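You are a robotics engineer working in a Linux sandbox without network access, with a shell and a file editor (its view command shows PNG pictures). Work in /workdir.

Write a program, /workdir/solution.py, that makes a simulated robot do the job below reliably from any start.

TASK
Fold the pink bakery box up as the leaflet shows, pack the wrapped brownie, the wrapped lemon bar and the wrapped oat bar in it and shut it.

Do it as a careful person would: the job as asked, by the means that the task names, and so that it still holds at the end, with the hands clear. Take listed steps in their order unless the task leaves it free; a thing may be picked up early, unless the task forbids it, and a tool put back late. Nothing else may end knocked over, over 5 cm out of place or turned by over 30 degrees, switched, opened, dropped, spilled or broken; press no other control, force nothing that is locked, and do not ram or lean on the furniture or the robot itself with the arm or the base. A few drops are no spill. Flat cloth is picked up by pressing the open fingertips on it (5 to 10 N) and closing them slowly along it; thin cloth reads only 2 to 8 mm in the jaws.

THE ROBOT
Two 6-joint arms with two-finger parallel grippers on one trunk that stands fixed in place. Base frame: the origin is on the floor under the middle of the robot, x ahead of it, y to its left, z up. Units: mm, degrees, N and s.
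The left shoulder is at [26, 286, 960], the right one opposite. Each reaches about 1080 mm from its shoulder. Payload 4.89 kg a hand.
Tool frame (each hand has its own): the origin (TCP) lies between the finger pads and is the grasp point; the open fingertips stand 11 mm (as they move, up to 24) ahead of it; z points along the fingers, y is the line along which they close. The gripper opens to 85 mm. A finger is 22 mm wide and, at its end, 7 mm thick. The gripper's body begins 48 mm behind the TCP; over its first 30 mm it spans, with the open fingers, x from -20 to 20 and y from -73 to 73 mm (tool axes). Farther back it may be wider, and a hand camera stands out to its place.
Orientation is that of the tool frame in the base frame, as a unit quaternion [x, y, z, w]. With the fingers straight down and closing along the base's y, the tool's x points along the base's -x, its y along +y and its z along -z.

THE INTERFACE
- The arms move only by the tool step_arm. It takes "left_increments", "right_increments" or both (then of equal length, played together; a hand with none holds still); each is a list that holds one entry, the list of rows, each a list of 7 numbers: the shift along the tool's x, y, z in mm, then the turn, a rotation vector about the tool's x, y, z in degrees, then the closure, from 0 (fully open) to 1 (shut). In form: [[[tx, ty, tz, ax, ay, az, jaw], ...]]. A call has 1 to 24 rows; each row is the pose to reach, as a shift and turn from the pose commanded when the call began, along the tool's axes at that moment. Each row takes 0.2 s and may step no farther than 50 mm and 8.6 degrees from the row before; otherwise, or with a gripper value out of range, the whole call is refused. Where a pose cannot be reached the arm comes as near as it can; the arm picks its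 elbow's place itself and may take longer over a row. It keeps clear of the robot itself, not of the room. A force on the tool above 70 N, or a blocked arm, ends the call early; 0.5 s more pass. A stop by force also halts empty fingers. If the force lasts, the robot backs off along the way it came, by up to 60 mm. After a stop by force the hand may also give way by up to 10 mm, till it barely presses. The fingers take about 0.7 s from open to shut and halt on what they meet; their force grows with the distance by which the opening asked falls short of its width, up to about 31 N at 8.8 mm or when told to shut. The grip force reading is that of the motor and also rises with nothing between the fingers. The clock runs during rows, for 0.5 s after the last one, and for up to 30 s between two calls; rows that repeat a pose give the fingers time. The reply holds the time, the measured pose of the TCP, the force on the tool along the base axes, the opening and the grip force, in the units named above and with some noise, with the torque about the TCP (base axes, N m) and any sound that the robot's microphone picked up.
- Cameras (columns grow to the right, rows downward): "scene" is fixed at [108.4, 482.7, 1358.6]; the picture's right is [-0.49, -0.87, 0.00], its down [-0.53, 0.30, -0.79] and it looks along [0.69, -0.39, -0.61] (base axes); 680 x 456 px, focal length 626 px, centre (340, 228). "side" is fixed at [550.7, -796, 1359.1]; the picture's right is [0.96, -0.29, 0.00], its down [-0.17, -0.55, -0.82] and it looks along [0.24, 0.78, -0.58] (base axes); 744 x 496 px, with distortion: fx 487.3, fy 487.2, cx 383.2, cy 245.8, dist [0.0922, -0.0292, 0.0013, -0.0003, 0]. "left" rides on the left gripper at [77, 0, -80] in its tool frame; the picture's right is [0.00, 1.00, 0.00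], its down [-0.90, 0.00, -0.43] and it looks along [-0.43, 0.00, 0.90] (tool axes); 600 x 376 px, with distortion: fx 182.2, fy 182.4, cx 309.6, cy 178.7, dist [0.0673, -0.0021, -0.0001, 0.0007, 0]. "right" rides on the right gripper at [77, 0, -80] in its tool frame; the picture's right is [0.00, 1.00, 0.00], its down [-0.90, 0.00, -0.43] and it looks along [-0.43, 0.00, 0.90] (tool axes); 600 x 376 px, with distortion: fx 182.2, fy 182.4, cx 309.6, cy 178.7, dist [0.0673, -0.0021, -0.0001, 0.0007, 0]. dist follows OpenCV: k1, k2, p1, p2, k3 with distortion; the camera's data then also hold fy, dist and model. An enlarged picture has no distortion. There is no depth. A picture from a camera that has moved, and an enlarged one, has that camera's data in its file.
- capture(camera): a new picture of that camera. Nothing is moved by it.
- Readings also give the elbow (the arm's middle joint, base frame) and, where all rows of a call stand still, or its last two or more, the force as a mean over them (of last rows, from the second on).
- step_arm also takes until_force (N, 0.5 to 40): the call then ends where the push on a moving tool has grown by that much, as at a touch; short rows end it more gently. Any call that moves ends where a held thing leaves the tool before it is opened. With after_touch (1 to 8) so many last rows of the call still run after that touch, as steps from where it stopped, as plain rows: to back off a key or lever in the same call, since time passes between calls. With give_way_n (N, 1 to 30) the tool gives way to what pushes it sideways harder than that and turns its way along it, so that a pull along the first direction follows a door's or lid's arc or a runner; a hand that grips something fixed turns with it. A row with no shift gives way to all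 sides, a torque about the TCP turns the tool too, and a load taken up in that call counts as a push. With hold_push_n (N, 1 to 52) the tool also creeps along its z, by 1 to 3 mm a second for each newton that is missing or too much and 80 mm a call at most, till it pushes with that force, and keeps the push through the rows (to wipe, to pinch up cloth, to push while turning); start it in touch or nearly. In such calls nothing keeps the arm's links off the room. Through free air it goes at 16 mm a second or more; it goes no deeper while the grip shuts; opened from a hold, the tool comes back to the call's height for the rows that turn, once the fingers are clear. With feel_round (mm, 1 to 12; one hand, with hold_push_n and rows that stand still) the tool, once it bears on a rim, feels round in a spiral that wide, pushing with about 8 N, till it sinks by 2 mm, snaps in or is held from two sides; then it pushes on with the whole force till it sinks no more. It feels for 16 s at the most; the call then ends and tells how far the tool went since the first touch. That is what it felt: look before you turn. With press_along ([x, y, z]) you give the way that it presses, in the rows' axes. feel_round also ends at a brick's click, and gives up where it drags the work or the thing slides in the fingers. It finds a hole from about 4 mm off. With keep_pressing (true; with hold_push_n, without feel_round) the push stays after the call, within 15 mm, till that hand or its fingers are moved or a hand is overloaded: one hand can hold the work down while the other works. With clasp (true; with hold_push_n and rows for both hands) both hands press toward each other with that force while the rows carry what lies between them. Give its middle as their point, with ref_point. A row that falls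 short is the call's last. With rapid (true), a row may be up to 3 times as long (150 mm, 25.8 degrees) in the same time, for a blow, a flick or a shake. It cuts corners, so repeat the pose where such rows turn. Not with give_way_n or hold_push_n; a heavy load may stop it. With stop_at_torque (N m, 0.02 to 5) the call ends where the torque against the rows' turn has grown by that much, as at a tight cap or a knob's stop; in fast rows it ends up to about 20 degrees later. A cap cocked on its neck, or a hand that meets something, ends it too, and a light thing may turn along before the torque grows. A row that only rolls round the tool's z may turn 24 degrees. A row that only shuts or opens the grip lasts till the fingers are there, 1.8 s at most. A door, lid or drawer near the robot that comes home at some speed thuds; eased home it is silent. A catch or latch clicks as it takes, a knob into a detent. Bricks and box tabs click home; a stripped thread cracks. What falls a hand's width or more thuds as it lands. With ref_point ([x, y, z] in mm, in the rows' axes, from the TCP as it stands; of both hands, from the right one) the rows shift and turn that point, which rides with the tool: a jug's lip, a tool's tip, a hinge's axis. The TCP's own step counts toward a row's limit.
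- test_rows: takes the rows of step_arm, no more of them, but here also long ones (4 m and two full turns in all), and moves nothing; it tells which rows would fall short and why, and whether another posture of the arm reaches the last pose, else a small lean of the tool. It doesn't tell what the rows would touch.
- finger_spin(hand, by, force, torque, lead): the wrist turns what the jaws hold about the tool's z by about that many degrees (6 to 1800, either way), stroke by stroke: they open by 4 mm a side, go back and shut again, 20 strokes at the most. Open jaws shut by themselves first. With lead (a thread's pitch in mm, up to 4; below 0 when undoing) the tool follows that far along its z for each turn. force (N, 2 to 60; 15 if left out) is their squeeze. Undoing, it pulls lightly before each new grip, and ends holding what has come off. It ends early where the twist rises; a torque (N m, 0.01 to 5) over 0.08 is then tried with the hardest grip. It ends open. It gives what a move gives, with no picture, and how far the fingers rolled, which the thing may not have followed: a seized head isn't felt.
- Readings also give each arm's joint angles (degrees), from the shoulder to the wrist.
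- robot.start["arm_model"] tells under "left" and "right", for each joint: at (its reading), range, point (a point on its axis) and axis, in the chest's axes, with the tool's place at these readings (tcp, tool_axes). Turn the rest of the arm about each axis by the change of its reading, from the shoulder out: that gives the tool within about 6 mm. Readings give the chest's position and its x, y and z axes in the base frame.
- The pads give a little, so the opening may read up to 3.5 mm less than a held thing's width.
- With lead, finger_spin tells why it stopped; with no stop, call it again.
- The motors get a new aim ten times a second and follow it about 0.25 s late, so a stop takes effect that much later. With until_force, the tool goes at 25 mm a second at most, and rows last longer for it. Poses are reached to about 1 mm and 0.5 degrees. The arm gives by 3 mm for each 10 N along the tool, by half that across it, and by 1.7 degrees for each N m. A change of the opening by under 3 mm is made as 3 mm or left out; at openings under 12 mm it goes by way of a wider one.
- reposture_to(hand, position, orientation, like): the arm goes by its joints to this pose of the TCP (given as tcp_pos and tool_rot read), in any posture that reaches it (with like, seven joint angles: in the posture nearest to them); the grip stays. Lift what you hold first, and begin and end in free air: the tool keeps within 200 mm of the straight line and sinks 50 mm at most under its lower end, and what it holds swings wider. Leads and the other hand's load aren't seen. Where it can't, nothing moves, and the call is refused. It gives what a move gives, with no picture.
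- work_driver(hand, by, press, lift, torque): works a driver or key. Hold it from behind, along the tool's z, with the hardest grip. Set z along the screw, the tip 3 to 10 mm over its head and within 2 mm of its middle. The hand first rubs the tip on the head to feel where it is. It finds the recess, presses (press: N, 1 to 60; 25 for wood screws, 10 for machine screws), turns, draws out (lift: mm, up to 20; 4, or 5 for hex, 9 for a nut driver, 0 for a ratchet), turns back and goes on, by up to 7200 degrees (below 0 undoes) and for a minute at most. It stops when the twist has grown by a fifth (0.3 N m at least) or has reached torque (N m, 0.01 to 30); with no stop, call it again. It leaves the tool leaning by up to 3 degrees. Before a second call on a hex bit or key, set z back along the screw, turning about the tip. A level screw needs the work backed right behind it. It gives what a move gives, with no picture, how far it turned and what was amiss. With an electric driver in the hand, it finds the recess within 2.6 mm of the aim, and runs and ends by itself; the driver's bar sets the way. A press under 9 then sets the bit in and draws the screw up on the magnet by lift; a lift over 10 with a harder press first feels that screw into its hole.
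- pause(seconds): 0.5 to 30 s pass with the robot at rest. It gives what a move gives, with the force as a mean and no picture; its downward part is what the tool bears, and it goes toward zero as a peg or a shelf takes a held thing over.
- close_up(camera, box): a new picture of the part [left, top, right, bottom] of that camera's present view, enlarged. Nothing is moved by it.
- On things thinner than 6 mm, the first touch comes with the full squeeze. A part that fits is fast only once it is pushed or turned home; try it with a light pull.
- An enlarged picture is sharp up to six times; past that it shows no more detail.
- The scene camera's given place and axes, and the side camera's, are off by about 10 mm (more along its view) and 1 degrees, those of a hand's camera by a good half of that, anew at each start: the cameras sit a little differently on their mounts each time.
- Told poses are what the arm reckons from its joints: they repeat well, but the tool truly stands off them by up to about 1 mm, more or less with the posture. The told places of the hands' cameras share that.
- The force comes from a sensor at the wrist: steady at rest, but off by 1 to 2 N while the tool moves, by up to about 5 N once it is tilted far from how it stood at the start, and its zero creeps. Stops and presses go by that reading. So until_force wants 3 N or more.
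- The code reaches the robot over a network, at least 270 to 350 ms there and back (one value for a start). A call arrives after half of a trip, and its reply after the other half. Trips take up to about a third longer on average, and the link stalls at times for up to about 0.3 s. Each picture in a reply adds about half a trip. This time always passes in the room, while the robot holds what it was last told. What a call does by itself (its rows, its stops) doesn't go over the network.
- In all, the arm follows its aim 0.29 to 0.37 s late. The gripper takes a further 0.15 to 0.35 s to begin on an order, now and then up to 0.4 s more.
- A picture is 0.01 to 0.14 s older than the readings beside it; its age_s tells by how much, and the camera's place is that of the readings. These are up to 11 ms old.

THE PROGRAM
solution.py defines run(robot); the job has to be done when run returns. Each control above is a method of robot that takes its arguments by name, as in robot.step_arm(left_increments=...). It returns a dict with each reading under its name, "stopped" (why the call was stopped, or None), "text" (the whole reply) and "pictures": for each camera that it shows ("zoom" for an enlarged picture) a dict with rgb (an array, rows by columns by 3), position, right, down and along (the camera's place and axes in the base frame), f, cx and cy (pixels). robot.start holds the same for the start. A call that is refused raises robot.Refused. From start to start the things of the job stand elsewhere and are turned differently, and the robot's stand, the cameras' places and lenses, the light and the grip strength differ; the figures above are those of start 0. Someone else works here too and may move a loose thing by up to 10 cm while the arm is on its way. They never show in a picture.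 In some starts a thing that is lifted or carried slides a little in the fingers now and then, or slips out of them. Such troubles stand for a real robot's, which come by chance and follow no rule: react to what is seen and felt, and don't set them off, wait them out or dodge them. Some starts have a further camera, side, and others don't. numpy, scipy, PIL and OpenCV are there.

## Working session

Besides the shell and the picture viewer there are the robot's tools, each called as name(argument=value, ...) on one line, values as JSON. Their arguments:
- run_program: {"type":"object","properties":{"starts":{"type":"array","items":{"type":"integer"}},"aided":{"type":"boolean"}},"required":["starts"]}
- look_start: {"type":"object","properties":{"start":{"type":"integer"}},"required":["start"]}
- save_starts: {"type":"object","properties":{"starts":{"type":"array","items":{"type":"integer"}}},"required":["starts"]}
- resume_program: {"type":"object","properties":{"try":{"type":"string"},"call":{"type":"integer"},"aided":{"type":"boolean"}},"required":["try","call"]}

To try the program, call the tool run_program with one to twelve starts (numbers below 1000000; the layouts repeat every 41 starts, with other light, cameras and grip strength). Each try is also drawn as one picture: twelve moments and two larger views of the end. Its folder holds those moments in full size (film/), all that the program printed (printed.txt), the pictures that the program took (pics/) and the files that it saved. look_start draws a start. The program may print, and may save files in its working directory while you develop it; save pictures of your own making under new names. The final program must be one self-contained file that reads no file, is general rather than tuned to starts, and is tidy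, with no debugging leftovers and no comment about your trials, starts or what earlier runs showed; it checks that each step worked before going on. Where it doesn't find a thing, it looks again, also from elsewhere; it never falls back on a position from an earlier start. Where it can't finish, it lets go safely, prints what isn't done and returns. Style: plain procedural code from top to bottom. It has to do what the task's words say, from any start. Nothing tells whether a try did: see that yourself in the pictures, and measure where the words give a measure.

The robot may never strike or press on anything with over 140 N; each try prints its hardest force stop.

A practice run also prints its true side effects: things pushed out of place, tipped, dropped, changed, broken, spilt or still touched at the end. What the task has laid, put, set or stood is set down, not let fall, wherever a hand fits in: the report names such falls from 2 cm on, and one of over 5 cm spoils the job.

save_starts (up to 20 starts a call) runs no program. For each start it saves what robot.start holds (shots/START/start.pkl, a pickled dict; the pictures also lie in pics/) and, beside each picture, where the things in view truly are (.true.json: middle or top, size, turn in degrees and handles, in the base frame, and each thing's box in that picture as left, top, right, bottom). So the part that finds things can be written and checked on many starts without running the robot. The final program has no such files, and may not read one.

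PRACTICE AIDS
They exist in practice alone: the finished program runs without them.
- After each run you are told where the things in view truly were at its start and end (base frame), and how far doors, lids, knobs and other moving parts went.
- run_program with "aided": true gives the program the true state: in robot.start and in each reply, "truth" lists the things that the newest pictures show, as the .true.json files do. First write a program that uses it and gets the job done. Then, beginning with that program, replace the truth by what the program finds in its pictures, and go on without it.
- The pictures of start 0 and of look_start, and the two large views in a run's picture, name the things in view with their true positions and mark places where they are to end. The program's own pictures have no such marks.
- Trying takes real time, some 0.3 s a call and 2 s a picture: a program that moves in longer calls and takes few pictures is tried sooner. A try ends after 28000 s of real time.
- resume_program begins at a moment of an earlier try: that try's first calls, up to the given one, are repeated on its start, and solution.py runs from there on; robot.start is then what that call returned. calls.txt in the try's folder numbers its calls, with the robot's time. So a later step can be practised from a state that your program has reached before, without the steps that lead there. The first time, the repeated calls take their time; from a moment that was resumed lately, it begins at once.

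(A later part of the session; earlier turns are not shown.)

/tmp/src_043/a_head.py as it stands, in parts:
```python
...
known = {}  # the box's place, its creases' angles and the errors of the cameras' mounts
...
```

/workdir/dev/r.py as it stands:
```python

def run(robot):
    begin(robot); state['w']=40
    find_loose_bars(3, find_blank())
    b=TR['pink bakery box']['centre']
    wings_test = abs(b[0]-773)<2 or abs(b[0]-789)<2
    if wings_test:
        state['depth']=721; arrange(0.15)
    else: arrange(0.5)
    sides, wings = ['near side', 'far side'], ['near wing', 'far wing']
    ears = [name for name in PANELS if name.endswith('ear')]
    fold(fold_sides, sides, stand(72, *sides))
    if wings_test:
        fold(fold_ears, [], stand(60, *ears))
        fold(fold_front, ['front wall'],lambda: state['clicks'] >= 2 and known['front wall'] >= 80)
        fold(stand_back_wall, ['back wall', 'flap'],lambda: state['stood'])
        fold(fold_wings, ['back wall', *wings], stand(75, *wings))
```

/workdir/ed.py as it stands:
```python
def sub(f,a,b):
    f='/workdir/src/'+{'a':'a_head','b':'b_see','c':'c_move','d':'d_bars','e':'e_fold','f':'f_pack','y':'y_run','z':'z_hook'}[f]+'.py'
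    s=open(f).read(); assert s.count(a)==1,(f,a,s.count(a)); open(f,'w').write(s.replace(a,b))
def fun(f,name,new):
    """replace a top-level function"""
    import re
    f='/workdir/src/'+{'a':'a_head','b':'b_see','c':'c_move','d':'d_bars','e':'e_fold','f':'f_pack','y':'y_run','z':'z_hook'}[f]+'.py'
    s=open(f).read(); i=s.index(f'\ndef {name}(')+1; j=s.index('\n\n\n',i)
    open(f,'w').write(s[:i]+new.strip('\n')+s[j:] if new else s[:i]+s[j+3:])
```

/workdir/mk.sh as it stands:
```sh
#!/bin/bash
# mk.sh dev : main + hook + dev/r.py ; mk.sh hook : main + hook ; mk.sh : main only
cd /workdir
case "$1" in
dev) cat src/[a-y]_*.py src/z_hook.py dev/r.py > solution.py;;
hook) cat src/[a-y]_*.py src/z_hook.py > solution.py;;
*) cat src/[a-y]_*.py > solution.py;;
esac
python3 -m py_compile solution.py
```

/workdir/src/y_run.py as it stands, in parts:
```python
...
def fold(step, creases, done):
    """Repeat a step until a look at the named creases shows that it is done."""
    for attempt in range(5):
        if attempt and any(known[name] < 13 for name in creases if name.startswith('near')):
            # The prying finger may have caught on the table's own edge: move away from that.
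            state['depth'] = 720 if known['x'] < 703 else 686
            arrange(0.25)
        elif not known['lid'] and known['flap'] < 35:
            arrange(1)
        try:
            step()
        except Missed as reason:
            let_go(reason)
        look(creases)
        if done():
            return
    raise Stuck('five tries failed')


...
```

```bash
cd /workdir && for s in 78 51 58; do echo == $s; grep -E "^===|^fit|>>>|slide|pry.*stopped in row [0-9]+ .*e=\[-?[0-9][0-9]" runs/046_start$s/log.txt | cut -c1-130 | tail -n +5; done; sed -n '/=== fold_wings/,$p' runs/046_start51/log.txt | grep -v travel | cut -c1-150 | head -14
```

```text
== 78
[18 43s slide_box] L[-0.4,-140.0,8.9] F=[-0.2,-0.9,-0.4] g=50.4/0.0 R[-0.1,289.6,9.2] F=[0.9,0.7,0.1] g=50.0/0.1  
[19 46s slide_box] L[0.5,-140.7,4.4] F=[0.1,-1.5,12.3] g=50.0/2.9 R[0.2,289.8,3.8] F=[-0.8,3.2,14.2] g=51.2/3.3  
[21 54s slide_box] L[-80.5,-101.6,4.8] e=[4,-3,0] F=[5.6,-6.0,13.9] g=50.0/2.0 R[159.1,258.5,3.8] e=[-1,2,0] F=[-4.9,5.4,13.8] g=5
fit#[9] q=0.90 [692.9, 107.9, -92.5] err=[-0.1, -1.1, 0.5]   
fit#[9] q=0.91 [692.9, 107.9, -92.5] err=[-0.1, -1.1, 0.5]   
=== fold_sides at call 24 t=58
fit#[11] q=0.62 [693.1, 108.8, -91.7] err=[-0.9, -0.2, 0.3]   
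fit#[11] q=0.85 [693.2, 108.6, -91.7] err=[-0.8, -0.4, 0.3] {'near side': -2, 'far side': 83}  
[68 188s slide_box] L[-1.1,-139.6,8.0] F=[-0.4,-0.7,-0.3] g=50.4/0.1 R[0.4,289.7,8.9] F=[1.0,0.7,-0.7] g=50.0/0.2  
[69 191s slide_box] L[-0.4,-139.2,3.7] F=[-1.0,-0.9,12.1] g=51.6/2.5 R[0.6,289.8,4.0] F=[-1.8,1.5,14.3] g=50.8/2.8  
[70 194s slide_box] L[32.4,-135.3,2.5] F=[-6.1,-2.1,12.0] g=52.0/4.2 R[46.7,292.7,2.9] F=[-6.8,1.2,12.7] g=51.6/3.5  
fit#[12] q=0.85 [726.2, 104.9, -90.1] err=[-0.8, -1.1, -0.1]   
fit#[12] q=0.85 [726.2, 104.8, -90.1] err=[-0.8, -1.2, -0.1]   
=== fold_sides at call 74 t=200
fit#[14] q=0.72 [729.7, 105.0, -90.2] err=[-0.3, -0.0, -0.2]   
fit#[14] q=0.76 [729.4, 105.0, -90.1] err=[-0.6, 0.0, -0.1] {'near side': 85, 'far side': 83}  
== 51
[44 93s slide_box] R[0.1,-139.1,9.4] F=[0.0,0.3,0.3] g=49.9/0.1 L[-0.2,290.2,8.9] F=[-0.1,-0.6,0.0] g=50.4/0.0  
[45 95s slide_box] R[0.1,-139.4,4.3] F=[-2.8,1.2,15.4] g=51.3/3.4 L[0.3,290.0,4.0] F=[-1.6,1.6,13.5] g=51.3/2.9  
[46 100s slide_box] R[-129.4,-134.8,4.0] e=[3,-1,0] F=[6.8,-2.1,13.3] g=51.3/2.8 L[70.1,246.5,3.2] F=[-3.8,6.5,13.9] g=52.0/3.2  
fit#[13] q=0.95 [725.1, -107.8, 91.1] err=[0.1, -0.8, 0.1]   
fit#[13] q=0.95 [725.1, -107.8, 91.1] err=[0.1, -0.8, 0.1]   
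=== fold_sides at call 50 t=106
fit#[15] q=0.73 [727.3, -108.4, 90.8] err=[0.3, -1.4, -0.2]   
fit#[15] q=0.75 [726.9, -108.3, 90.8] err=[-0.1, -1.3, -0.2] {'near side': 85, 'far side': 84}  
=== fold_ears at call 92 t=229
fit#[17] q=0.78 [727.6, -109.0, 90.4] err=[-0.4, -1.0, 0.4]   
fit#[17] q=0.80 [727.6, -108.9, 90.4] err=[-0.4, -0.9, 0.4]   
=== fold_front at call 135 t=367
fit#[19] q=0.89 [731.4, -111.4, 90.5] err=[1.4, -1.4, 0.5]   
fit#[19] q=0.95 [731.3, -110.5, 90.4] err=[1.3, -0.5, 0.4] {'front wall': 88}  
=== stand_back_wall at call 172 t=475
fit#[21] q=0.65 [733.2, -110.3, 90.2] err=[1.2, -0.3, 0.2]   
fit#[21] q=0.92 [733.0, -110.1, 90.3] err=[1.0, -0.1, 0.3] {'back wall': 7, 'flap': 21}  
=== fold_wings at call 204 t=563
fit#[23] q=0.68 [733.2, -110.0, 90.4] err=[1.2, -0.0, 0.4]   
fit#[23] q=0.87 [733.2, -110.1, 90.4] err=[1.2, -0.1, 0.4] {'back wall': 7, 'near wing': 0, 'far wing': 98}  
[242 677s slide_box] R[0.7,-0.3,9.2] F=[0.2,0.4,0.9] g=49.9/0.0 L[0.2,238.8,8.4] F=[0.5,-0.0,0.4] g=49.9/0.1  L=-2
[243 679s slide_box] R[0.8,-0.4,4.1] F=[-1.8,-0.6,14.0] g=50.8/3.4 L[0.7,239.0,3.9] F=[-1.3,0.8,14.1] g=50.8/3.0  L=0
[244 682s slide_box] R[-55.6,6.8,4.2] e=[2,1,0] F=[5.2,0.6,14.4] g=50.8/2.6 L[-53.7,244.6,3.9] e=[3,-1,0] F=[7.1,-0.6,14.5] g=50.8
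fit#[24] q=0.59 [683.2, -104.9, 90.3] err=[0.2, 0.1, 0.3]   BW=0
fit#[24] q=0.62 [683.2, -104.9, 90.2] err=[0.2, 0.1, 0.2]   
fit#[25] q=0.72 [683.7, -105.6, 90.5] err=[0.7, -0.6, 0.5]   
fit#[25] q=0.72 [683.8, -105.4, 90.5] err=[0.8, -0.4, 0.5]   
=== fold_wings at call 249 t=690
fit#[27] q=0.56 [683.8, -105.4, 90.3] err=[0.8, -0.4, 0.3]   
fit#[27] q=0.91 [683.9, -105.5, 90.3] err=[0.9, -0.5, 0.3] {'back wall': 0, 'near wing': 93, 'far wing': 91}  
== 58
[40 87s slide_box] R[-0.7,-139.7,8.9] F=[0.6,-0.1,0.3] g=49.9/0.1 L[0.1,289.7,9.2] F=[0.5,-0.6,0.4] g=49.7/0.1  
[41 89s slide_box] R[-0.1,-139.6,3.5] F=[-2.6,-1.5,14.5] g=51.5/3.4 L[0.1,289.8,3.5] F=[-3.5,-0.7,15.1] g=51.2/3.9  
[43 98s slide_box] R[-37.2,-102.1,3.2] e=[3,-2,0] F=[5.7,-6.5,14.4] g=52.8/5.6 L[-188.7,294.3,3.3] e=[4,1,0] F=[5.7,2.5,14.7] g=51
fit#[13] q=0.93 [727.5, -106.0, 89.0] err=[-0.5, -0.0, -0.0]   
fit#[13] q=0.93 [727.5, -106.0, 89.0] err=[-0.5, -0.0, -0.0]   
[49 110s slide_box] R[0.4,-140.4,9.2] F=[-0.1,-0.1,0.6] g=49.9/0.0 L[0.4,289.8,9.0] F=[0.2,-0.4,-0.5] g=49.7/0.1  
[50 112s slide_box] R[0.6,-140.2,3.7] F=[-2.5,-0.7,14.7] g=51.2/3.3 L[0.9,290.0,3.4] F=[-3.9,0.8,15.7] g=51.2/3.5  
[51 114s slide_box] R[-7.4,-138.0,3.7] e=[2,0,0] F=[5.3,-0.0,14.4] g=51.2/3.1 L[-19.1,291.3,3.7] e=[3,0,0] F=[8.5,-2.1,15.0] g=50.
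fit#[14] q=0.93 [714.6, -104.1, 90.4] err=[-0.4, -0.1, 0.4]   
fit#[14] q=0.93 [714.6, -104.1, 90.4] err=[-0.4, -0.1, 0.4]   
[57 126s slide_box] R[0.3,-139.8,8.7] F=[0.1,-0.0,0.5] g=49.9/0.1 L[-0.4,290.4,9.0] F=[-0.4,-0.7,-0.1] g=49.7/0.1  
[58 128s slide_box] R[0.6,-140.0,3.4] F=[-2.6,-0.7,15.5] g=51.5/3.5 L[-0.1,290.5,3.3] F=[-3.7,1.0,15.8] g=51.2/3.9  
[59 130s slide_box] R[13.2,-141.8,3.5] F=[-6.6,-1.2,14.6] g=51.5/3.4 L[18.5,288.4,3.2] F=[-5.5,1.0,12.9] g=51.5/3.4  
fit#[15] q=0.93 [728.2, -105.7, 89.7] err=[-0.8, 0.3, -0.3]   
fit#[15] q=0.93 [728.2, -105.7, 89.7] err=[-0.8, 0.3, -0.3]   
=== fold_sides at call 63 t=137
fit#[17] q=0.73 [729.8, -105.9, 89.5] err=[-1.2, 0.1, 0.5]   
fit#[17] q=0.79 [729.8, -106.0, 89.5] err=[-1.2, -0.0, 0.5] {'near side': 85, 'far side': 83}  
=== fold_ears at call 107 t=262
fit#[19] q=0.78 [730.3, -106.3, 89.1] err=[-0.7, -0.3, 0.1]   
fit#[19] q=0.78 [730.3, -106.3, 89.1] err=[-0.7, -0.3, 0.1]   
=== fold_front at call 148 t=395
fit#[21] q=0.94 [733.5, -107.8, 88.8] err=[0.5, -0.8, 0.8]   
fit#[21] q=0.93 [733.4, -107.1, 88.8] err=[0.4, -0.1, 0.8] {'front wall': 88}  
=== stand_back_wall at call 182 t=494
fit#[23] q=0.69 [733.9, -107.6, 88.8] err=[0.9, 0.4, 0.8]   
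fit#[23] q=0.90 [733.7, -107.7, 88.8] err=[0.7, 0.3, 0.8] {'back wall': 8, 'flap': 23}  
=== fold_wings at call 214 t=581
fit#[25] q=0.66 [734.3, -106.7, 89.0] err=[0.3, 1.3, 1.0]   BW=10
fit#[25] q=0.88 [734.1, -107.9, 88.5] err=[0.1, 0.1, 0.5] {'back wall': 9, 'near wing': 96, 'far wing': 96}  
=== fold_wings at call 204 t=563
[207 572s pin] R[0.3,185.9,8.4] F=[1.1,0.7,6.4] g=45.3/0.5  
[208 574s pin] R[0.9,185.8,7.4] F=[-1.9,1.5,35.4] g=46.7/5.9  
[211 582s pry] L[-117.0,244.8,1.9] e=[0,0,4] F=[-1.2,0.4,2.5] g=45.3/0.6 stopped in row 9 (left hand): touch; the 
[212 583s pry] L[-117.4,244.7,1.6] F=[0.3,0.1,1.1] g=45.3/0.0  
[213 585s pry] L[-117.6,244.7,1.2] e=[-17,0,0] F=[-2.2,0.1,2.2] g=45.3/2.2 stopped in row 4 (left hand): touch; the 
[214 587s pry] L[-116.8,244.8,1.1] e=[-5,0,-1] F=[-14.8,-0.6,2.4] g=46.7/8.3  
[216 595s pry] L[-109.9,245.3,43.7] F=[0.8,-1.3,-0.1] g=44.9/0.0  
[217 596s push_up] L[-122.4,245.6,50.0] F=[0.6,-0.1,0.0] g=44.9/0.1  
[218 598s push_up] L[-115.9,244.6,5.7] F=[-0.0,-0.2,-0.1] g=44.9/0.1  
[220 606s push_up] L[-42.0,245.3,14.1] F=[0.4,-0.0,0.6] g=24.8/0.1  
[221 615s pause] L[-42.0,245.3,14.1] F=[0.6,-0.0,0.2] g=24.8/0.1 R[0.8,185.7,7.3] F=[-2.2,1.3,35.1] g=46.7/7.0  
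[222 619s overfold] L[-87.4,245.2,92.8] F=[-0.1,-0.1,-0.2] g=49.7/0.0  
[224 625s pry] L[117.8,245.1,1.6] e=[0,0,4] F=[0.4,-0.2,1.2] g=44.9/0.5 stopped in row 9 (left hand): touch; the 
```

```bash
cd /workdir && cat > /tmp/e.py <<'EOF'
from ed import *
sub('y',"720 if known['x'] < 703 else 686","715 if known['x'] < 703 else 690")
EOF
PYTHONPATH=/workdir python3 /tmp/e.py; ./mk.sh hook; grep -h ">>>" runs/0[2-4]*/log.txt | sort | uniq -c | sort -rn
```

```text
     22 >>> The box is folded, packed and shut.
     10 >>> a bar was not where it had been seen.
     10 >>> a bar slipped out of the fingers.
      9 >>> three tries failed.
      8 >>> a pose is out of reach.
      5 >>> the front wall is not up.
      5 >>> Not done: lock the front wall, stand the back wall up, fold the wings, fold the flap, pack the bars, shut the lid
      4 >>> Not done: stand the back wall up, fold the wings, fold the flap, pack the bars, shut the lid
      3 >>> a bar could not be laid in the box.
      3 >>> Not done: pack the bars, shut the lid
      2 >>> wrapped oat bar down to 33
      2 >>> wrapped lemon bar down to 35
      2 >>> wrapped brownie down to 37
      2 >>> the flap was not between the fingers.
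      2 >>> the card's edge was not felt.
      2 >>> a bar was not picked up.
      1 >>> wrapped oat bar down to 37
      1 >>> wrapped oat bar down to 35
      1 >>> wrapped lemon bar down to 37
      1 >>> wrapped lemon bar down to 31
      1 >>> wrapped brownie down to 33
      1 >>> wrapped brownie down to 31
      1 >>> the holding hand did not come down on the card.
      1 >>> the box was not recognised.
      1 >>> the box could not be slid within reach of both arms.
      1 >>> oat bar 39 [((39.5, 1.6, 0.3), 0.5, 38.0), ((40.0, 1.2, 0.3), 0.4, 38.0), ((39.3, 1.9, 0.1), 1.8, 37.0)]
      1 >>> oat bar 38.4 [((39.2, 2.6, 0.5), 2.8, 37.0), ((38.5, 6.8, 0.2), 6.2, 35.0), ((38.5, 5.5, 0.3), 5.5, 34.0)]
      1 >>> oat bar 37.8 [((38.9, 3.4, 0.4), 3.5, 37.0), ((39.2, 2.3, 0.7), 3.6, 36.0), ((39.2, 2.8, 1.1), 3.5, 36.0)]
      1 >>> lemon bar 39 [((39.6, 1.5, 0.0), 1.8, 37.0), ((39.6, 0.7, 0.4), 0.9, 38.0), ((39.2, 2.1, 0.3), 2.9, 36.0)]
      1 >>> lemon bar 38.4 [((39.7, 2.6, 1.1), 3.4, 36.0), ((39.7, 2.6, 0.8), 3.8, 37.0), ((39.7, 2.8, 0.5), 3.9, 37.0)]
      1 >>> lemon bar 37.8 [((38.5, 0.1, -0.3), 0.8, 0.0), ((38.5, 0.0, -0.5), -0.1, 0.0), ((38.5, 0.1, 0.3), 0.6, 0.0)]
      1 >>> brownie 39 [((39.7, 0.8, 0.5), 0.3, 37.0), ((40.0, 1.0, 0.2), 0.7, 37.0), ((39.2, 0.6, 0.7), 1.5, 35.0)]
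      1 >>> brownie 38.4 [((38.5, 0.0, 0.3), 0.8, 0.0), ((38.5, 0.1, 0.0), 0.4, 0.0), ((38.5, 0.0, 0.5), 0.2, 0.0)]
      1 >>> brownie 37.8 [((37.1, 1.5, 0.1), 1.1, 37.0), ((37.1, 1.8, 0.7), 1.1, 37.0), ((38.2, 1.0, 0.1), 0.8, 32.0)]
      1 >>> a move was stopped (stopped in row 8 (right hand): the held thing left the tool; the commanded pose is now the measured one).
      1 >>> [(41, 41.2, 0.2, -0.7), (39, 39.6, 0.8, -1.0), (38, 39.2, 3.0, -0.9), (37, 38.9, 4.4, -1.0), (36, 38.9, 6.2, -0.9), (35, 38.3, 8.0, -0.8), (33, 38.0, 13.6, -1.1), (31, 37.6, 17.8, -1.0)] -0.2
      1 >>> [(41, 41.2, 0.2, -0.4), (39, 39.2, 0.0, -0.1), (38, 38.4, 0.1, -0.3), (37, 37.2, 0.1, 0.1)] -0.2
      1 >>> [(41, 41.2, 0.1, 0.1), (39, 39.6, 1.3, -0.6), (38, 38.4, 2.1, -0.7), (37, 37.9, 2.9, -0.4), (36, 37.7, 6.0, -0.3), (35, 37.7, 6.5, -0.5)] -0.1
      1 >>> [(41, 41.2, 0.1, -0.9), (39, 39.6, 0.8, -0.9), (38, 38.9, 2.3, -1.4), (37, 38.9, 3.8, -1.4)] -0.4
      1 >>> [(41, 41.2, 0.1, -0.6), (39, 39.6, 0.8, -0.9), (38, 38.0, 1.1, -1.1), (37, 37.6, 0.7, -0.6), (36, 36.4, 1.3, -1.0), (35, 36.0, 1.6, -1.2), (33, 34.4, 3.2, -1.0)] -0.2
      1 >>> [(41, 41.2, 0.0, -0.8), (39, 39.6, 0.8, -1.2), (38, 37.9, 0.0, -0.3), (37, 37.2, 0.8, -1.3), (36, 36.4, 0.5, -1.1), (35, 35.6, 1.0, -1.0), (33, 34.4, 5.9, -1.7)] -0.4
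      1 >>> [(41, 41.1, 0.1, -0.5), (39, 39.5, 1.3, -0.5), (38, 38.5, 0.0, -0.2), (37, 37.7, 0.0, -0.5), (36, 36.9, 0.5, -0.7), (35, 35.9, 3.7, -0.4), (33, 35.1, 9.2, -1.3)] -0.7
      1 >>> [(41, 41.1, 0.0, -0.6), (39, 39.5, 1.9, -0.4), (38, 37.7, 0.6, -0.1), (37, 37.2, 2.1, 0.0), (36, 36.9, 3.6, 0.1), (35, 36.4, 6.7, -0.7)] 0.0
      1 >>> [(41, 41.1, 0.0, -0.2), (39, 39.5, 0.5, 0.1), (38, 38.0, 0.9, -0.2), (37, 37.2, 1.5, -1.0)] 0.1
      1 >>> [(41, 41.0, 0.1, -0.3), (39, 39.6, 0.4, -1.4), (38, 36.4, 1.4, -0.7), (37, 36.0, 2.2, -1.6), (36, 36.4, 1.7, -0.9), (35, 33.8, 4.1, -1.5), (33, 33.5, 0.3, -0.4), (31, 31.0, 1.3, -0.6)] -0.8
      1 >>> [(41, 41.0, 0.0, -0.6), (39, 39.6, 1.2, -1.1), (38, 39.2, 0.1, -0.7), (37, 37.1, 0.0, 0.1), (36, 36.4, 0.9, -1.1), (35, 34.9, 7.0, -0.9)] -1.1
      1 >>> [(41, 40.7, 0.0, -0.3), (39, 39.6, 2.2, -1.1), (38, 37.4, 0.6, -0.6), (37, 37.1, 1.9, -0.7)] -0.6
      1 >>> Not done: shut the lid
      1 >>> Not done: find the things and make room, fold the sides, fold the ears, lock the front wall, stand the back wall up, fold the wings, fold the flap, pack the bars, shut the lid
```

run_program(starts=[63,67,68,69,71,74,75,77,79,80,103,119], aided=true)

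```text
start 63: the program ran to its end; ended at 1202 s after 474 calls; force stops 0; side effects: none; picture: runs/047_start63/film.png
truly, at the start (base frame, mm): pink bakery box middle [699.0, -182.0, 741.0], turned 29.0 degrees; wrapped brownie middle [605.0, -554.0, 749.0], turned -60.0 degrees; pink bakery box inside top [698.0, -180.0, 743.0], turned 29.0 degrees; wrapped lemon bar middle [776.0, -450.0, 749.0], turned -28.0 degrees; wrapped oat bar middle [820.0, 253.0, 749.0], turned -107.0 degrees; pink bakery box lid middle [590.0, 11.0, 741.0], turned to -0.0 degrees (shut 90.0, open 0.0); pink bakery box right lid wing middle [682.0, 67.0, 741.0], turned to 0.0 degrees (shut 90.0, open 0.0); pink bakery box back wall middle [643.0, -83.0, 741.0], turned to -0.0 degrees (shut 90.0, open 0.0); pink bakery box right back ear middle [746.0, -26.0, 741.0], turned to 0.0 degrees (shut 90.0, open 0.0); pink bakery box lid flap middle [540.0, 101.0, 741.0], turned to 0.0 degrees (shut 90.0, open 0.0); pink bakery box left lid wing middle [495.0, -39.0, 741.0], turned to 0.0 degrees (shut 90.0, open 0.0); pink bakery box left back ear middle [541.0, -141.0, 741.0], turned to 0.0 degrees (shut 90.0, open 0.0); pink bakery box right side middle [802.0, -124.0, 741.0], turned to 0.0 degrees (shut 90.0, open 0.0); pink bakery box left side middle [595.0, -240.0, 741.0], turned to 0.0 degrees (shut 90.0, open 0.0); pink bakery box left front ear middle [651.0, -338.0, 741.0], turned to -0.0 degrees (shut 90.0, open 0.0); pink bakery box front wall middle [754.0, -281.0, 741.0], turned to -0.0 degrees (shut 90.0, open 0.0)
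truly, at the end (base frame, mm): pink bakery box middle [693.0, -107.0, 741.0], turned -1.0 degrees; wrapped brownie middle [695.0, -107.0, 752.0], turned 89.0 degrees; pink bakery box inside top [693.0, -105.0, 743.0], turned -1.0 degrees; wrapped lemon bar middle [639.0, -106.0, 752.0], turned 90.0 degrees; wrapped oat bar middle [750.0, -113.0, 752.0], turned 88.0 degrees; pink bakery box lid middle [693.0, -101.0, 791.0], turned to 93.6 degrees (shut 90.0, open 0.0); pink bakery box back wall middle [694.0, -20.0, 768.0], turned to 88.5 degrees (shut 90.0, open 0.0); pink bakery box right back ear middle [757.0, -25.0, 768.0], turned to 89.5 degrees (shut 90.0, open 0.0); pink bakery box right lid wing middle [778.0, -105.0, 771.0], turned to 96.6 degrees (shut 90.0, open 0.0); pink bakery box wall top middle [692.0, -191.0, 795.0], turned to 90.3 degrees (shut 90.0, open 0.0); pink bakery box right side middle [785.0, -108.0, 768.0], turned to 89.5 degrees (shut 90.0, open 0.0); pink bakery box left back ear middle [632.0, -23.0, 768.0], turned to 89.5 degrees (shut 90.0, open 0.0); pink bakery box left lid wing middle [608.0, -102.0, 771.0], turned to 94.9 degrees (shut 90.0, open 0.0); pink bakery box left side middle [601.0, -106.0, 768.0], turned to 89.7 degrees (shut 90.0, open 0.0); pink bakery box lid flap middle [692.0, -183.0, 766.0], turned to 86.3 degrees (shut 90.0, open 0.0); pink bakery box inner wall middle [692.0, -187.0, 768.0], turned to 88.9 degrees (shut 90.0, open 0.0)
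truly, parts that move: pink bakery box lid turns from 90 (shut) to 0 (open) degrees: -0 at the start, -1 to 93.6 on the way, 93.6 at the end; pink bakery box right lid wing turns from 90 (shut) to 0 (open) degrees: 0 at the start, 0 to 162.4 on the way, 96.6 at the end; pink bakery box back wall turns from 90 (shut) to 0 (open) degrees: -0 at the start, -1 to 90.5 on the way, 88.5 at the end; pink bakery box right back ear turns from 90 (shut) to 0 (open) degrees: 0 at the start, -27.9 to 142.1 on the way, 89.5 at the end; pink bakery box lid flap turns from 90 (shut) to 0 (open) degrees: 0 at the start, 0 to 104 on the way, 86.3 at the end; pink bakery box left lid wing turns from 90 (shut) to 0 (open) degrees: 0 at the start, 0 to 159.4 on the way, 94.9 at the end; pink bakery box left back ear turns from 90 (shut) to 0 (open) degrees: 0 at the start, -26.7 to 146.7 on the way, 89.5 at the end; pink bakery box right side turns from 90 (shut) to 0 (open) degrees: 0 at the start, 0 to 146.6 on the way, 89.5 at the end
The box is folded, packed and shut.

start 67: the program ran to its end; ended at 1100 s after 417 calls; force stops 0; side effects: none; picture: runs/047_start67/film.png
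truly, at the start (base frame, mm): pink bakery box middle [811.0, -173.0, 741.0], turned 2.0 degrees; wrapped brownie middle [962.0, -421.0, 749.0], turned -61.0 degrees; pink bakery box inside top [811.0, -171.0, 743.0], turned 2.0 degrees; wrapped lemon bar middle [807.0, -493.0, 749.0], turned -152.0 degrees; wrapped oat bar middle [806.0, 301.0, 749.0], turned 175.0 degrees; pink bakery box left lid wing middle [696.0, 48.0, 741.0], turned to 0.0 degrees (shut 90.0, open 0.0); pink bakery box left back ear middle [689.0, -65.0, 741.0], turned to 0.0 degrees (shut 90.0, open 0.0); pink bakery box lid middle [804.0, 48.0, 741.0], turned to 0.0 degrees (shut 90.0, open 0.0); pink bakery box left front ear middle [697.0, -290.0, 741.0], turned to -0.0 degrees (shut 90.0, open 0.0); pink bakery box left side middle [693.0, -177.0, 741.0], turned to 0.0 degrees (shut 90.0, open 0.0); pink bakery box lid flap middle [800.0, 151.0, 741.0], turned to 0.0 degrees (shut 90.0, open 0.0); pink bakery box back wall middle [807.0, -60.0, 741.0], turned to -0.0 degrees (shut 90.0, open 0.0); pink bakery box inner wall middle [817.0, -346.0, 741.0], turned to -0.0 degrees (shut 90.0, open 0.0); pink bakery box wall top middle [816.0, -316.0, 741.0], turned to -0.0 degrees (shut 90.0, open 0.0)
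truly, at the end (base frame, mm): pink bakery box middle [708.0, -117.0, 741.0], turned -1.0 degrees; wrapped brownie middle [657.0, -115.0, 752.0], turned 90.0 degrees; pink bakery box inside top [709.0, -115.0, 743.0], turned -1.0 degrees; wrapped lemon bar middle [769.0, -116.0, 752.0], turned -91.0 degrees; wrapped oat bar middle [712.0, -117.0, 752.0], turned 90.0 degrees; pink bakery box lid middle [709.0, -110.0, 792.0], turned to 94.2 degrees (shut 90.0, open 0.0); pink bakery box wall top middle [707.0, -200.0, 794.0], turned to 93.0 degrees (shut 90.0, open 0.0); pink bakery box right lid wing middle [794.0, -114.0, 771.0], turned to 94.5 degrees (shut 90.0, open 0.0); pink bakery box right side middle [800.0, -118.0, 768.0], turned to 89.6 degrees (shut 90.0, open 0.0); pink bakery box inner wall middle [707.0, -196.0, 768.0], turned to 86.3 degrees (shut 90.0, open 0.0); pink bakery box back wall middle [710.0, -29.0, 768.0], turned to 87.8 degrees (shut 90.0, open 0.0); pink bakery box lid flap middle [707.0, -192.0, 767.0], turned to 85.5 degrees (shut 90.0, open 0.0); pink bakery box right back ear middle [772.0, -34.0, 768.0], turned to 89.5 degrees (shut 90.0, open 0.0); pink bakery box front wall middle [707.0, -204.0, 768.0], turned to 89.5 degrees (shut 90.0, open 0.0); pink bakery box right front ear middle [770.0, -201.0, 768.0], turned to 89.6 degrees (shut 90.0, open 0.0); pink bakery box left lid wing middle [623.0, -111.0, 771.0], turned to 94.2 degrees (shut 90.0, open 0.0)
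truly, parts that move: pink bakery box left lid wing turns from 90 (shut) to 0 (open) degrees: 0 at the start, 0 to 158.1 on the way, 94.2 at the end; pink bakery box left back ear turns from 90 (shut) to 0 (open) degrees: 0 at the start, -23.2 to 145.2 on the way, 89.5 at the end; pink bakery box lid turns from 90 (shut) to 0 (open) degrees: 0 at the start, -1.1 to 94.2 on the way, 94.2 at the end; pink bakery box left front ear turns from 90 (shut) to 0 (open) degrees: -0 at the start, -23.2 to 146.2 on the way, 89.6 at the end; pink bakery box left side turns from 90 (shut) to 0 (open) degrees: 0 at the start, 0 to 144.5 on the way, 89.6 at the end; pink bakery box lid flap turns from 90 (shut) to 0 (open) degrees: 0 at the start, 0 to 103.9 on the way, 85.5 at the end; pink bakery box back wall turns from 90 (shut) to 0 (open) degrees: -0 at the start, -1.7 to 90.5 on the way, 87.8 at the end; pink bakery box inner wall turns from 90 (shut) to 0 (open) degrees: -0 at the start, -0 to 120.6 on the way, 86.3 at the end
a bar slipped out of the fingers.
a pose is out of reach.
a pose is out of reach.
The box is folded, packed and shut.

start 68: the program ran to its end; ended at 1200 s after 451 calls; force stops 0; side effects: none; picture: runs/047_start68/film.png
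truly, at the start (base frame, mm): pink bakery box middle [774.0, -91.0, 741.0], turned -5.0 degrees; wrapped brownie middle [707.0, -362.0, 749.0], turned -150.0 degrees; pink bakery box inside top [774.0, -90.0, 743.0], turned -5.0 degrees; wrapped lemon bar middle [907.0, -420.0, 749.0], turned 102.0 degrees; wrapped oat bar middle [652.0, 375.0, 749.0], turned 153.0 degrees; pink bakery box left front ear middle [647.0, -194.0, 741.0], turned to -0.0 degrees (shut 90.0, open 0.0); pink bakery box inner wall middle [760.0, -263.0, 741.0], turned to -0.0 degrees (shut 90.0, open 0.0); pink bakery box wall top middle [762.0, -234.0, 741.0], turned to -0.0 degrees (shut 90.0, open 0.0); pink bakery box left lid wing middle [686.0, 141.0, 741.0], turned to 0.0 degrees (shut 90.0, open 0.0); pink bakery box front wall middle [765.0, -204.0, 741.0], turned to -0.0 degrees (shut 90.0, open 0.0); pink bakery box left back ear middle [666.0, 31.0, 741.0], turned to 0.0 degrees (shut 90.0, open 0.0); pink bakery box left side middle [656.0, -82.0, 741.0], turned to 0.0 degrees (shut 90.0, open 0.0); pink bakery box lid middle [793.0, 129.0, 741.0], turned to 0.0 degrees (shut 90.0, open 0.0); pink bakery box lid flap middle [801.0, 232.0, 741.0], turned to 0.0 degrees (shut 90.0, open 0.0); pink bakery box back wall middle [784.0, 21.0, 741.0], turned to -0.0 degrees (shut 90.0, open 0.0)
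truly, at the end (base frame, mm): pink bakery box middle [731.0, -111.0, 741.0], turned 0.0 degrees; wrapped brownie middle [677.0, -115.0, 752.0], turned -88.0 degrees; pink bakery box inside top [731.0, -109.0, 743.0], turned 0.0 degrees; wrapped lemon bar middle [788.0, -108.0, 752.0], turned -89.0 degrees; wrapped oat bar middle [733.0, -114.0, 752.0], turned 90.0 degrees; pink bakery box lid middle [731.0, -104.0, 792.0], turned to 93.8 degrees (shut 90.0, open 0.0); pink bakery box back wall middle [730.0, -24.0, 768.0], turned to 87.7 degrees (shut 90.0, open 0.0); pink bakery box right back ear middle [792.0, -27.0, 768.0], turned to 89.5 degrees (shut 90.0, open 0.0); pink bakery box right lid wing middle [816.0, -106.0, 772.0], turned to 94.0 degrees (shut 90.0, open 0.0); pink bakery box wall top middle [731.0, -195.0, 794.0], turned to 92.9 degrees (shut 90.0, open 0.0); pink bakery box right side middle [822.0, -110.0, 768.0], turned to 89.6 degrees (shut 90.0, open 0.0); pink bakery box left back ear middle [668.0, -28.0, 768.0], turned to 89.5 degrees (shut 90.0, open 0.0); pink bakery box left lid wing middle [645.0, -108.0, 772.0], turned to 93.9 degrees (shut 90.0, open 0.0); pink bakery box left side middle [639.0, -112.0, 768.0], turned to 89.7 degrees (shut 90.0, open 0.0); pink bakery box lid flap middle [731.0, -186.0, 768.0], turned to 86.0 degrees (shut 90.0, open 0.0); pink bakery box inner wall middle [731.0, -191.0, 768.0], turned to 86.3 degrees (shut 90.0, open 0.0)
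truly, parts that move: pink bakery box left front ear turns from 90 (shut) to 0 (open) degrees: -0 at the start, -21 to 145 on the way, 89.6 at the end; pink bakery box inner wall turns from 90 (shut) to 0 (open) degrees: -0 at the start, -0 to 121.1 on the way, 86.3 at the end; pink bakery box wall top turns from 90 (shut) to 0 (open) degrees: -0 at the start, -0 to 95.1 on the way, 92.9 at the end; pink bakery box left lid wing turns from 90 (shut) to 0 (open) degrees: 0 at the start, 0 to 157.9 on the way, 93.9 at the end; pink bakery box front wall turns from 90 (shut) to 0 (open) degrees: -0 at the start, -0.1 to 91 on the way, 89.5 at the end; pink bakery box left back ear turns from 90 (shut) to 0 (open) degrees: 0 at the start, -20.9 to 146.2 on the way, 89.5 at the end; pink bakery box left side turns from 90 (shut) to 0 (open) degrees: 0 at the start, 0 to 143.7 on the way, 89.7 at the end; pink bakery box lid turns from 90 (shut) to 0 (open) degrees: 0 at the start, -1.1 to 93.8 on the way, 93.8 at the end
The box is folded, packed and shut.

start 69: the program ran to its end; ended at 1007 s after 387 calls; force stops 0; side effects: none; picture: runs/047_start69/film.png
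truly, at the start (base frame, mm): pink bakery box middle [744.0, -142.0, 741.0], turned 31.0 degrees; wrapped brownie middle [602.0, -349.0, 749.0], turned 178.0 degrees; pink bakery box inside top [743.0, -141.0, 743.0], turned 31.0 degrees; wrapped lemon bar middle [823.0, -428.0, 749.0], turned -105.0 degrees; wrapped oat bar middle [763.0, 311.0, 749.0], turned 72.0 degrees; pink bakery box right lid wing middle [718.0, 106.0, 741.0], turned to 0.0 degrees (shut 90.0, open 0.0); pink bakery box lid flap middle [574.0, 135.0, 741.0], turned to 0.0 degrees (shut 90.0, open 0.0); pink bakery box lid middle [628.0, 46.0, 741.0], turned to -0.0 degrees (shut 90.0, open 0.0); pink bakery box right back ear middle [786.0, 15.0, 741.0], turned to 0.0 degrees (shut 90.0, open 0.0); pink bakery box back wall middle [685.0, -46.0, 741.0], turned to -0.0 degrees (shut 90.0, open 0.0); pink bakery box left lid wing middle [535.0, -7.0, 741.0], turned to 0.0 degrees (shut 90.0, open 0.0); pink bakery box left front ear middle [702.0, -300.0, 741.0], turned to -0.0 degrees (shut 90.0, open 0.0); pink bakery box left side middle [643.0, -204.0, 741.0], turned to 0.0 degrees (shut 90.0, open 0.0); pink bakery box left back ear middle [585.0, -108.0, 741.0], turned to 0.0 degrees (shut 90.0, open 0.0); pink bakery box right side middle [845.0, -81.0, 741.0], turned to 0.0 degrees (shut 90.0, open 0.0); pink bakery box front wall middle [803.0, -239.0, 741.0], turned to -0.0 degrees (shut 90.0, open 0.0)
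truly, at the end (base frame, mm): pink bakery box middle [707.0, -112.0, 741.0], turned 2.0 degrees; wrapped brownie middle [652.0, -111.0, 752.0], turned -88.0 degrees; pink bakery box inside top [707.0, -110.0, 743.0], turned 2.0 degrees; wrapped lemon bar middle [764.0, -108.0, 752.0], turned -89.0 degrees; wrapped oat bar middle [708.0, -112.0, 752.0], turned -89.0 degrees; pink bakery box lid middle [707.0, -105.0, 791.0], turned to 94.4 degrees (shut 90.0, open 0.0); pink bakery box back wall middle [704.0, -25.0, 768.0], turned to 87.8 degrees (shut 90.0, open 0.0); pink bakery box right back ear middle [767.0, -27.0, 768.0], turned to 89.5 degrees (shut 90.0, open 0.0); pink bakery box right lid wing middle [792.0, -105.0, 771.0], turned to 95.3 degrees (shut 90.0, open 0.0); pink bakery box wall top middle [710.0, -196.0, 794.0], turned to 92.2 degrees (shut 90.0, open 0.0); pink bakery box right side middle [799.0, -109.0, 768.0], turned to 89.6 degrees (shut 90.0, open 0.0); pink bakery box left back ear middle [642.0, -31.0, 768.0], turned to 89.5 degrees (shut 90.0, open 0.0); pink bakery box left lid wing middle [621.0, -110.0, 771.0], turned to 94.0 degrees (shut 90.0, open 0.0); pink bakery box left side middle [615.0, -115.0, 768.0], turned to 89.6 degrees (shut 90.0, open 0.0); pink bakery box lid flap middle [709.0, -187.0, 766.0], turned to 85.3 degrees (shut 90.0, open 0.0); pink bakery box inner wall middle [709.0, -192.0, 768.0], turned to 87.0 degrees (shut 90.0, open 0.0)
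truly, parts that move: pink bakery box right lid wing turns from 90 (shut) to 0 (open) degrees: 0 at the start, 0 to 160.8 on the way, 95.3 at the end; pink bakery box lid flap turns from 90 (shut) to 0 (open) degrees: 0 at the start, 0 to 102.2 on the way, 85.3 at the end; pink bakery box lid turns from 90 (shut) to 0 (open) degrees: -0 at the start, -0.9 to 94.4 on the way, 94.4 at the end; pink bakery box right back ear turns from 90 (shut) to 0 (open) degrees: 0 at the start, -27.9 to 143.2 on the way, 89.5 at the end; pink bakery box back wall turns from 90 (shut) to 0 (open) degrees: -0 at the start, -1.7 to 90.5 on the way, 87.8 at the end; pink bakery box left lid wing turns from 90 (shut) to 0 (open) degrees: 0 at the start, 0 to 158.4 on the way, 94 at the end; pink bakery box left front ear turns from 90 (shut) to 0 (open) degrees: -0 at the start, -23.6 to 145.6 on the way, 89.6 at the end; pink bakery box left side turns from 90 (shut) to 0 (open) degrees: 0 at the start, 0 to 144.7 on the way, 89.6 at the end
The box is folded, packed and shut.

start 71: the program ran to its end; ended at 1083 s after 415 calls; force stops 0; side effects: none; picture: runs/047_start71/film.png
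truly, at the start (base frame, mm): pink bakery box middle [806.0, -30.0, 741.0], turned 33.0 degrees; wrapped brownie middle [727.0, -286.0, 749.0], turned 179.0 degrees; pink bakery box inside top [806.0, -29.0, 743.0], turned 33.0 degrees; wrapped lemon bar middle [950.0, -308.0, 749.0], turned -9.0 degrees; wrapped oat bar middle [794.0, 332.0, 749.0], turned 117.0 degrees; pink bakery box left lid wing middle [594.0, 100.0, 741.0], turned to 0.0 degrees (shut 90.0, open 0.0); pink bakery box lid flap middle [629.0, 242.0, 741.0], turned to 0.0 degrees (shut 90.0, open 0.0); pink bakery box left front ear middle [769.0, -189.0, 741.0], turned to -0.0 degrees (shut 90.0, open 0.0); pink bakery box lid middle [686.0, 155.0, 741.0], turned to -0.0 degrees (shut 90.0, open 0.0); pink bakery box left back ear middle [646.0, 0.0, 741.0], turned to 0.0 degrees (shut 90.0, open 0.0); pink bakery box left side middle [707.0, -95.0, 741.0], turned to 0.0 degrees (shut 90.0, open 0.0); pink bakery box back wall middle [745.0, 65.0, 741.0], turned to -0.0 degrees (shut 90.0, open 0.0); pink bakery box right lid wing middle [774.0, 217.0, 741.0], turned to 0.0 degrees (shut 90.0, open 0.0); pink bakery box inner wall middle [901.0, -175.0, 741.0], turned to -0.0 degrees (shut 90.0, open 0.0); pink bakery box wall top middle [885.0, -150.0, 741.0], turned to -0.0 degrees (shut 90.0, open 0.0); pink bakery box front wall middle [868.0, -125.0, 741.0], turned to -0.0 degrees (shut 90.0, open 0.0)
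truly, at the end (base frame, mm): pink bakery box middle [725.0, -108.0, 741.0], turned 1.0 degrees; wrapped brownie middle [672.0, -110.0, 752.0], turned -88.0 degrees; pink bakery box inside top [725.0, -106.0, 743.0], turned 1.0 degrees; wrapped lemon bar middle [784.0, -106.0, 752.0], turned 91.0 degrees; wrapped oat bar middle [728.0, -111.0, 752.0], turned 92.0 degrees; pink bakery box lid middle [725.0, -100.0, 792.0], turned to 93.7 degrees (shut 90.0, open 0.0); pink bakery box back wall middle [723.0, -20.0, 768.0], turned to 87.7 degrees (shut 90.0, open 0.0); pink bakery box right back ear middle [785.0, -23.0, 768.0], turned to 89.5 degrees (shut 90.0, open 0.0); pink bakery box right lid wing middle [810.0, -101.0, 772.0], turned to 95.3 degrees (shut 90.0, open 0.0); pink bakery box wall top middle [727.0, -191.0, 794.0], turned to 93.0 degrees (shut 90.0, open 0.0); pink bakery box right side middle [817.0, -105.0, 768.0], turned to 89.7 degrees (shut 90.0, open 0.0); pink bakery box left back ear middle [660.0, -26.0, 768.0], turned to 89.5 degrees (shut 90.0, open 0.0); pink bakery box left lid wing middle [639.0, -106.0, 772.0], turned to 93.8 degrees (shut 90.0, open 0.0); pink bakery box left side middle [633.0, -110.0, 768.0], turned to 89.6 degrees (shut 90.0, open 0.0); pink bakery box lid flap middle [727.0, -183.0, 768.0], turned to 86.0 degrees (shut 90.0, open 0.0); pink bakery box inner wall middle [727.0, -187.0, 768.0], turned to 86.2 degrees (shut 90.0, open 0.0)
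truly, parts that move: pink bakery box left lid wing turns from 90 (shut) to 0 (open) degrees: 0 at the start, 0 to 157.8 on the way, 93.8 at the end; pink bakery box lid flap turns from 90 (shut) to 0 (open) degrees: 0 at the start, 0 to 102.1 on the way, 86 at the end; pink bakery box left front ear turns from 90 (shut) to 0 (open) degrees: -0 at the start, -27 to 145.8 on the way, 89.6 at the end; pink bakery box lid turns from 90 (shut) to 0 (open) degrees: -0 at the start, -0.9 to 93.7 on the way, 93.7 at the end; pink bakery box left back ear turns from 90 (shut) to 0 (open) degrees: 0 at the start, -26.9 to 145.7 on the way, 89.5 at the end; pink bakery box left side turns from 90 (shut) to 0 (open) degrees: 0 at the start, 0 to 145.9 on the way, 89.6 at the end; pink bakery box back wall turns from 90 (shut) to 0 (open) degrees: -0 at the start, -1.2 to 90.5 on the way, 87.7 at the end; pink bakery box right lid wing turns from 90 (shut) to 0 (open) degrees: 0 at the start, 0 to 160.5 on the way, 95.3 at the end
The box is folded, packed and shut.

start 74: the program ran to its end; ended at 992 s after 382 calls; force stops 0; side effects: none; picture: runs/047_start74/film.png
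truly, at the start (base frame, mm): pink bakery box middle [750.0, -138.0, 741.0], turned 18.0 degrees; wrapped brownie middle [653.0, -414.0, 749.0], turned 100.0 degrees; pink bakery box inside top [750.0, -136.0, 743.0], turned 18.0 degrees; wrapped lemon bar middle [885.0, -456.0, 749.0], turned -52.0 degrees; wrapped oat bar middle [841.0, 312.0, 749.0], turned -83.0 degrees; pink bakery box left lid wing middle [578.0, 42.0, 741.0], turned to 0.0 degrees (shut 90.0, open 0.0); pink bakery box lid middle [682.0, 72.0, 741.0], turned to 0.0 degrees (shut 90.0, open 0.0); pink bakery box lid flap middle [650.0, 171.0, 741.0], turned to 0.0 degrees (shut 90.0, open 0.0); pink bakery box left back ear middle [603.0, -67.0, 741.0], turned to 0.0 degrees (shut 90.0, open 0.0); pink bakery box back wall middle [715.0, -30.0, 741.0], turned to -0.0 degrees (shut 90.0, open 0.0); pink bakery box right lid wing middle [783.0, 109.0, 741.0], turned to 0.0 degrees (shut 90.0, open 0.0); pink bakery box left side middle [638.0, -175.0, 741.0], turned to 0.0 degrees (shut 90.0, open 0.0); pink bakery box left front ear middle [673.0, -282.0, 741.0], turned to -0.0 degrees (shut 90.0, open 0.0); pink bakery box right back ear middle [828.0, 5.0, 741.0], turned to 0.0 degrees (shut 90.0, open 0.0); pink bakery box right side middle [862.0, -102.0, 741.0], turned to 0.0 degrees (shut 90.0, open 0.0); pink bakery box inner wall middle [803.0, -302.0, 741.0], turned to -0.0 degrees (shut 90.0, open 0.0)
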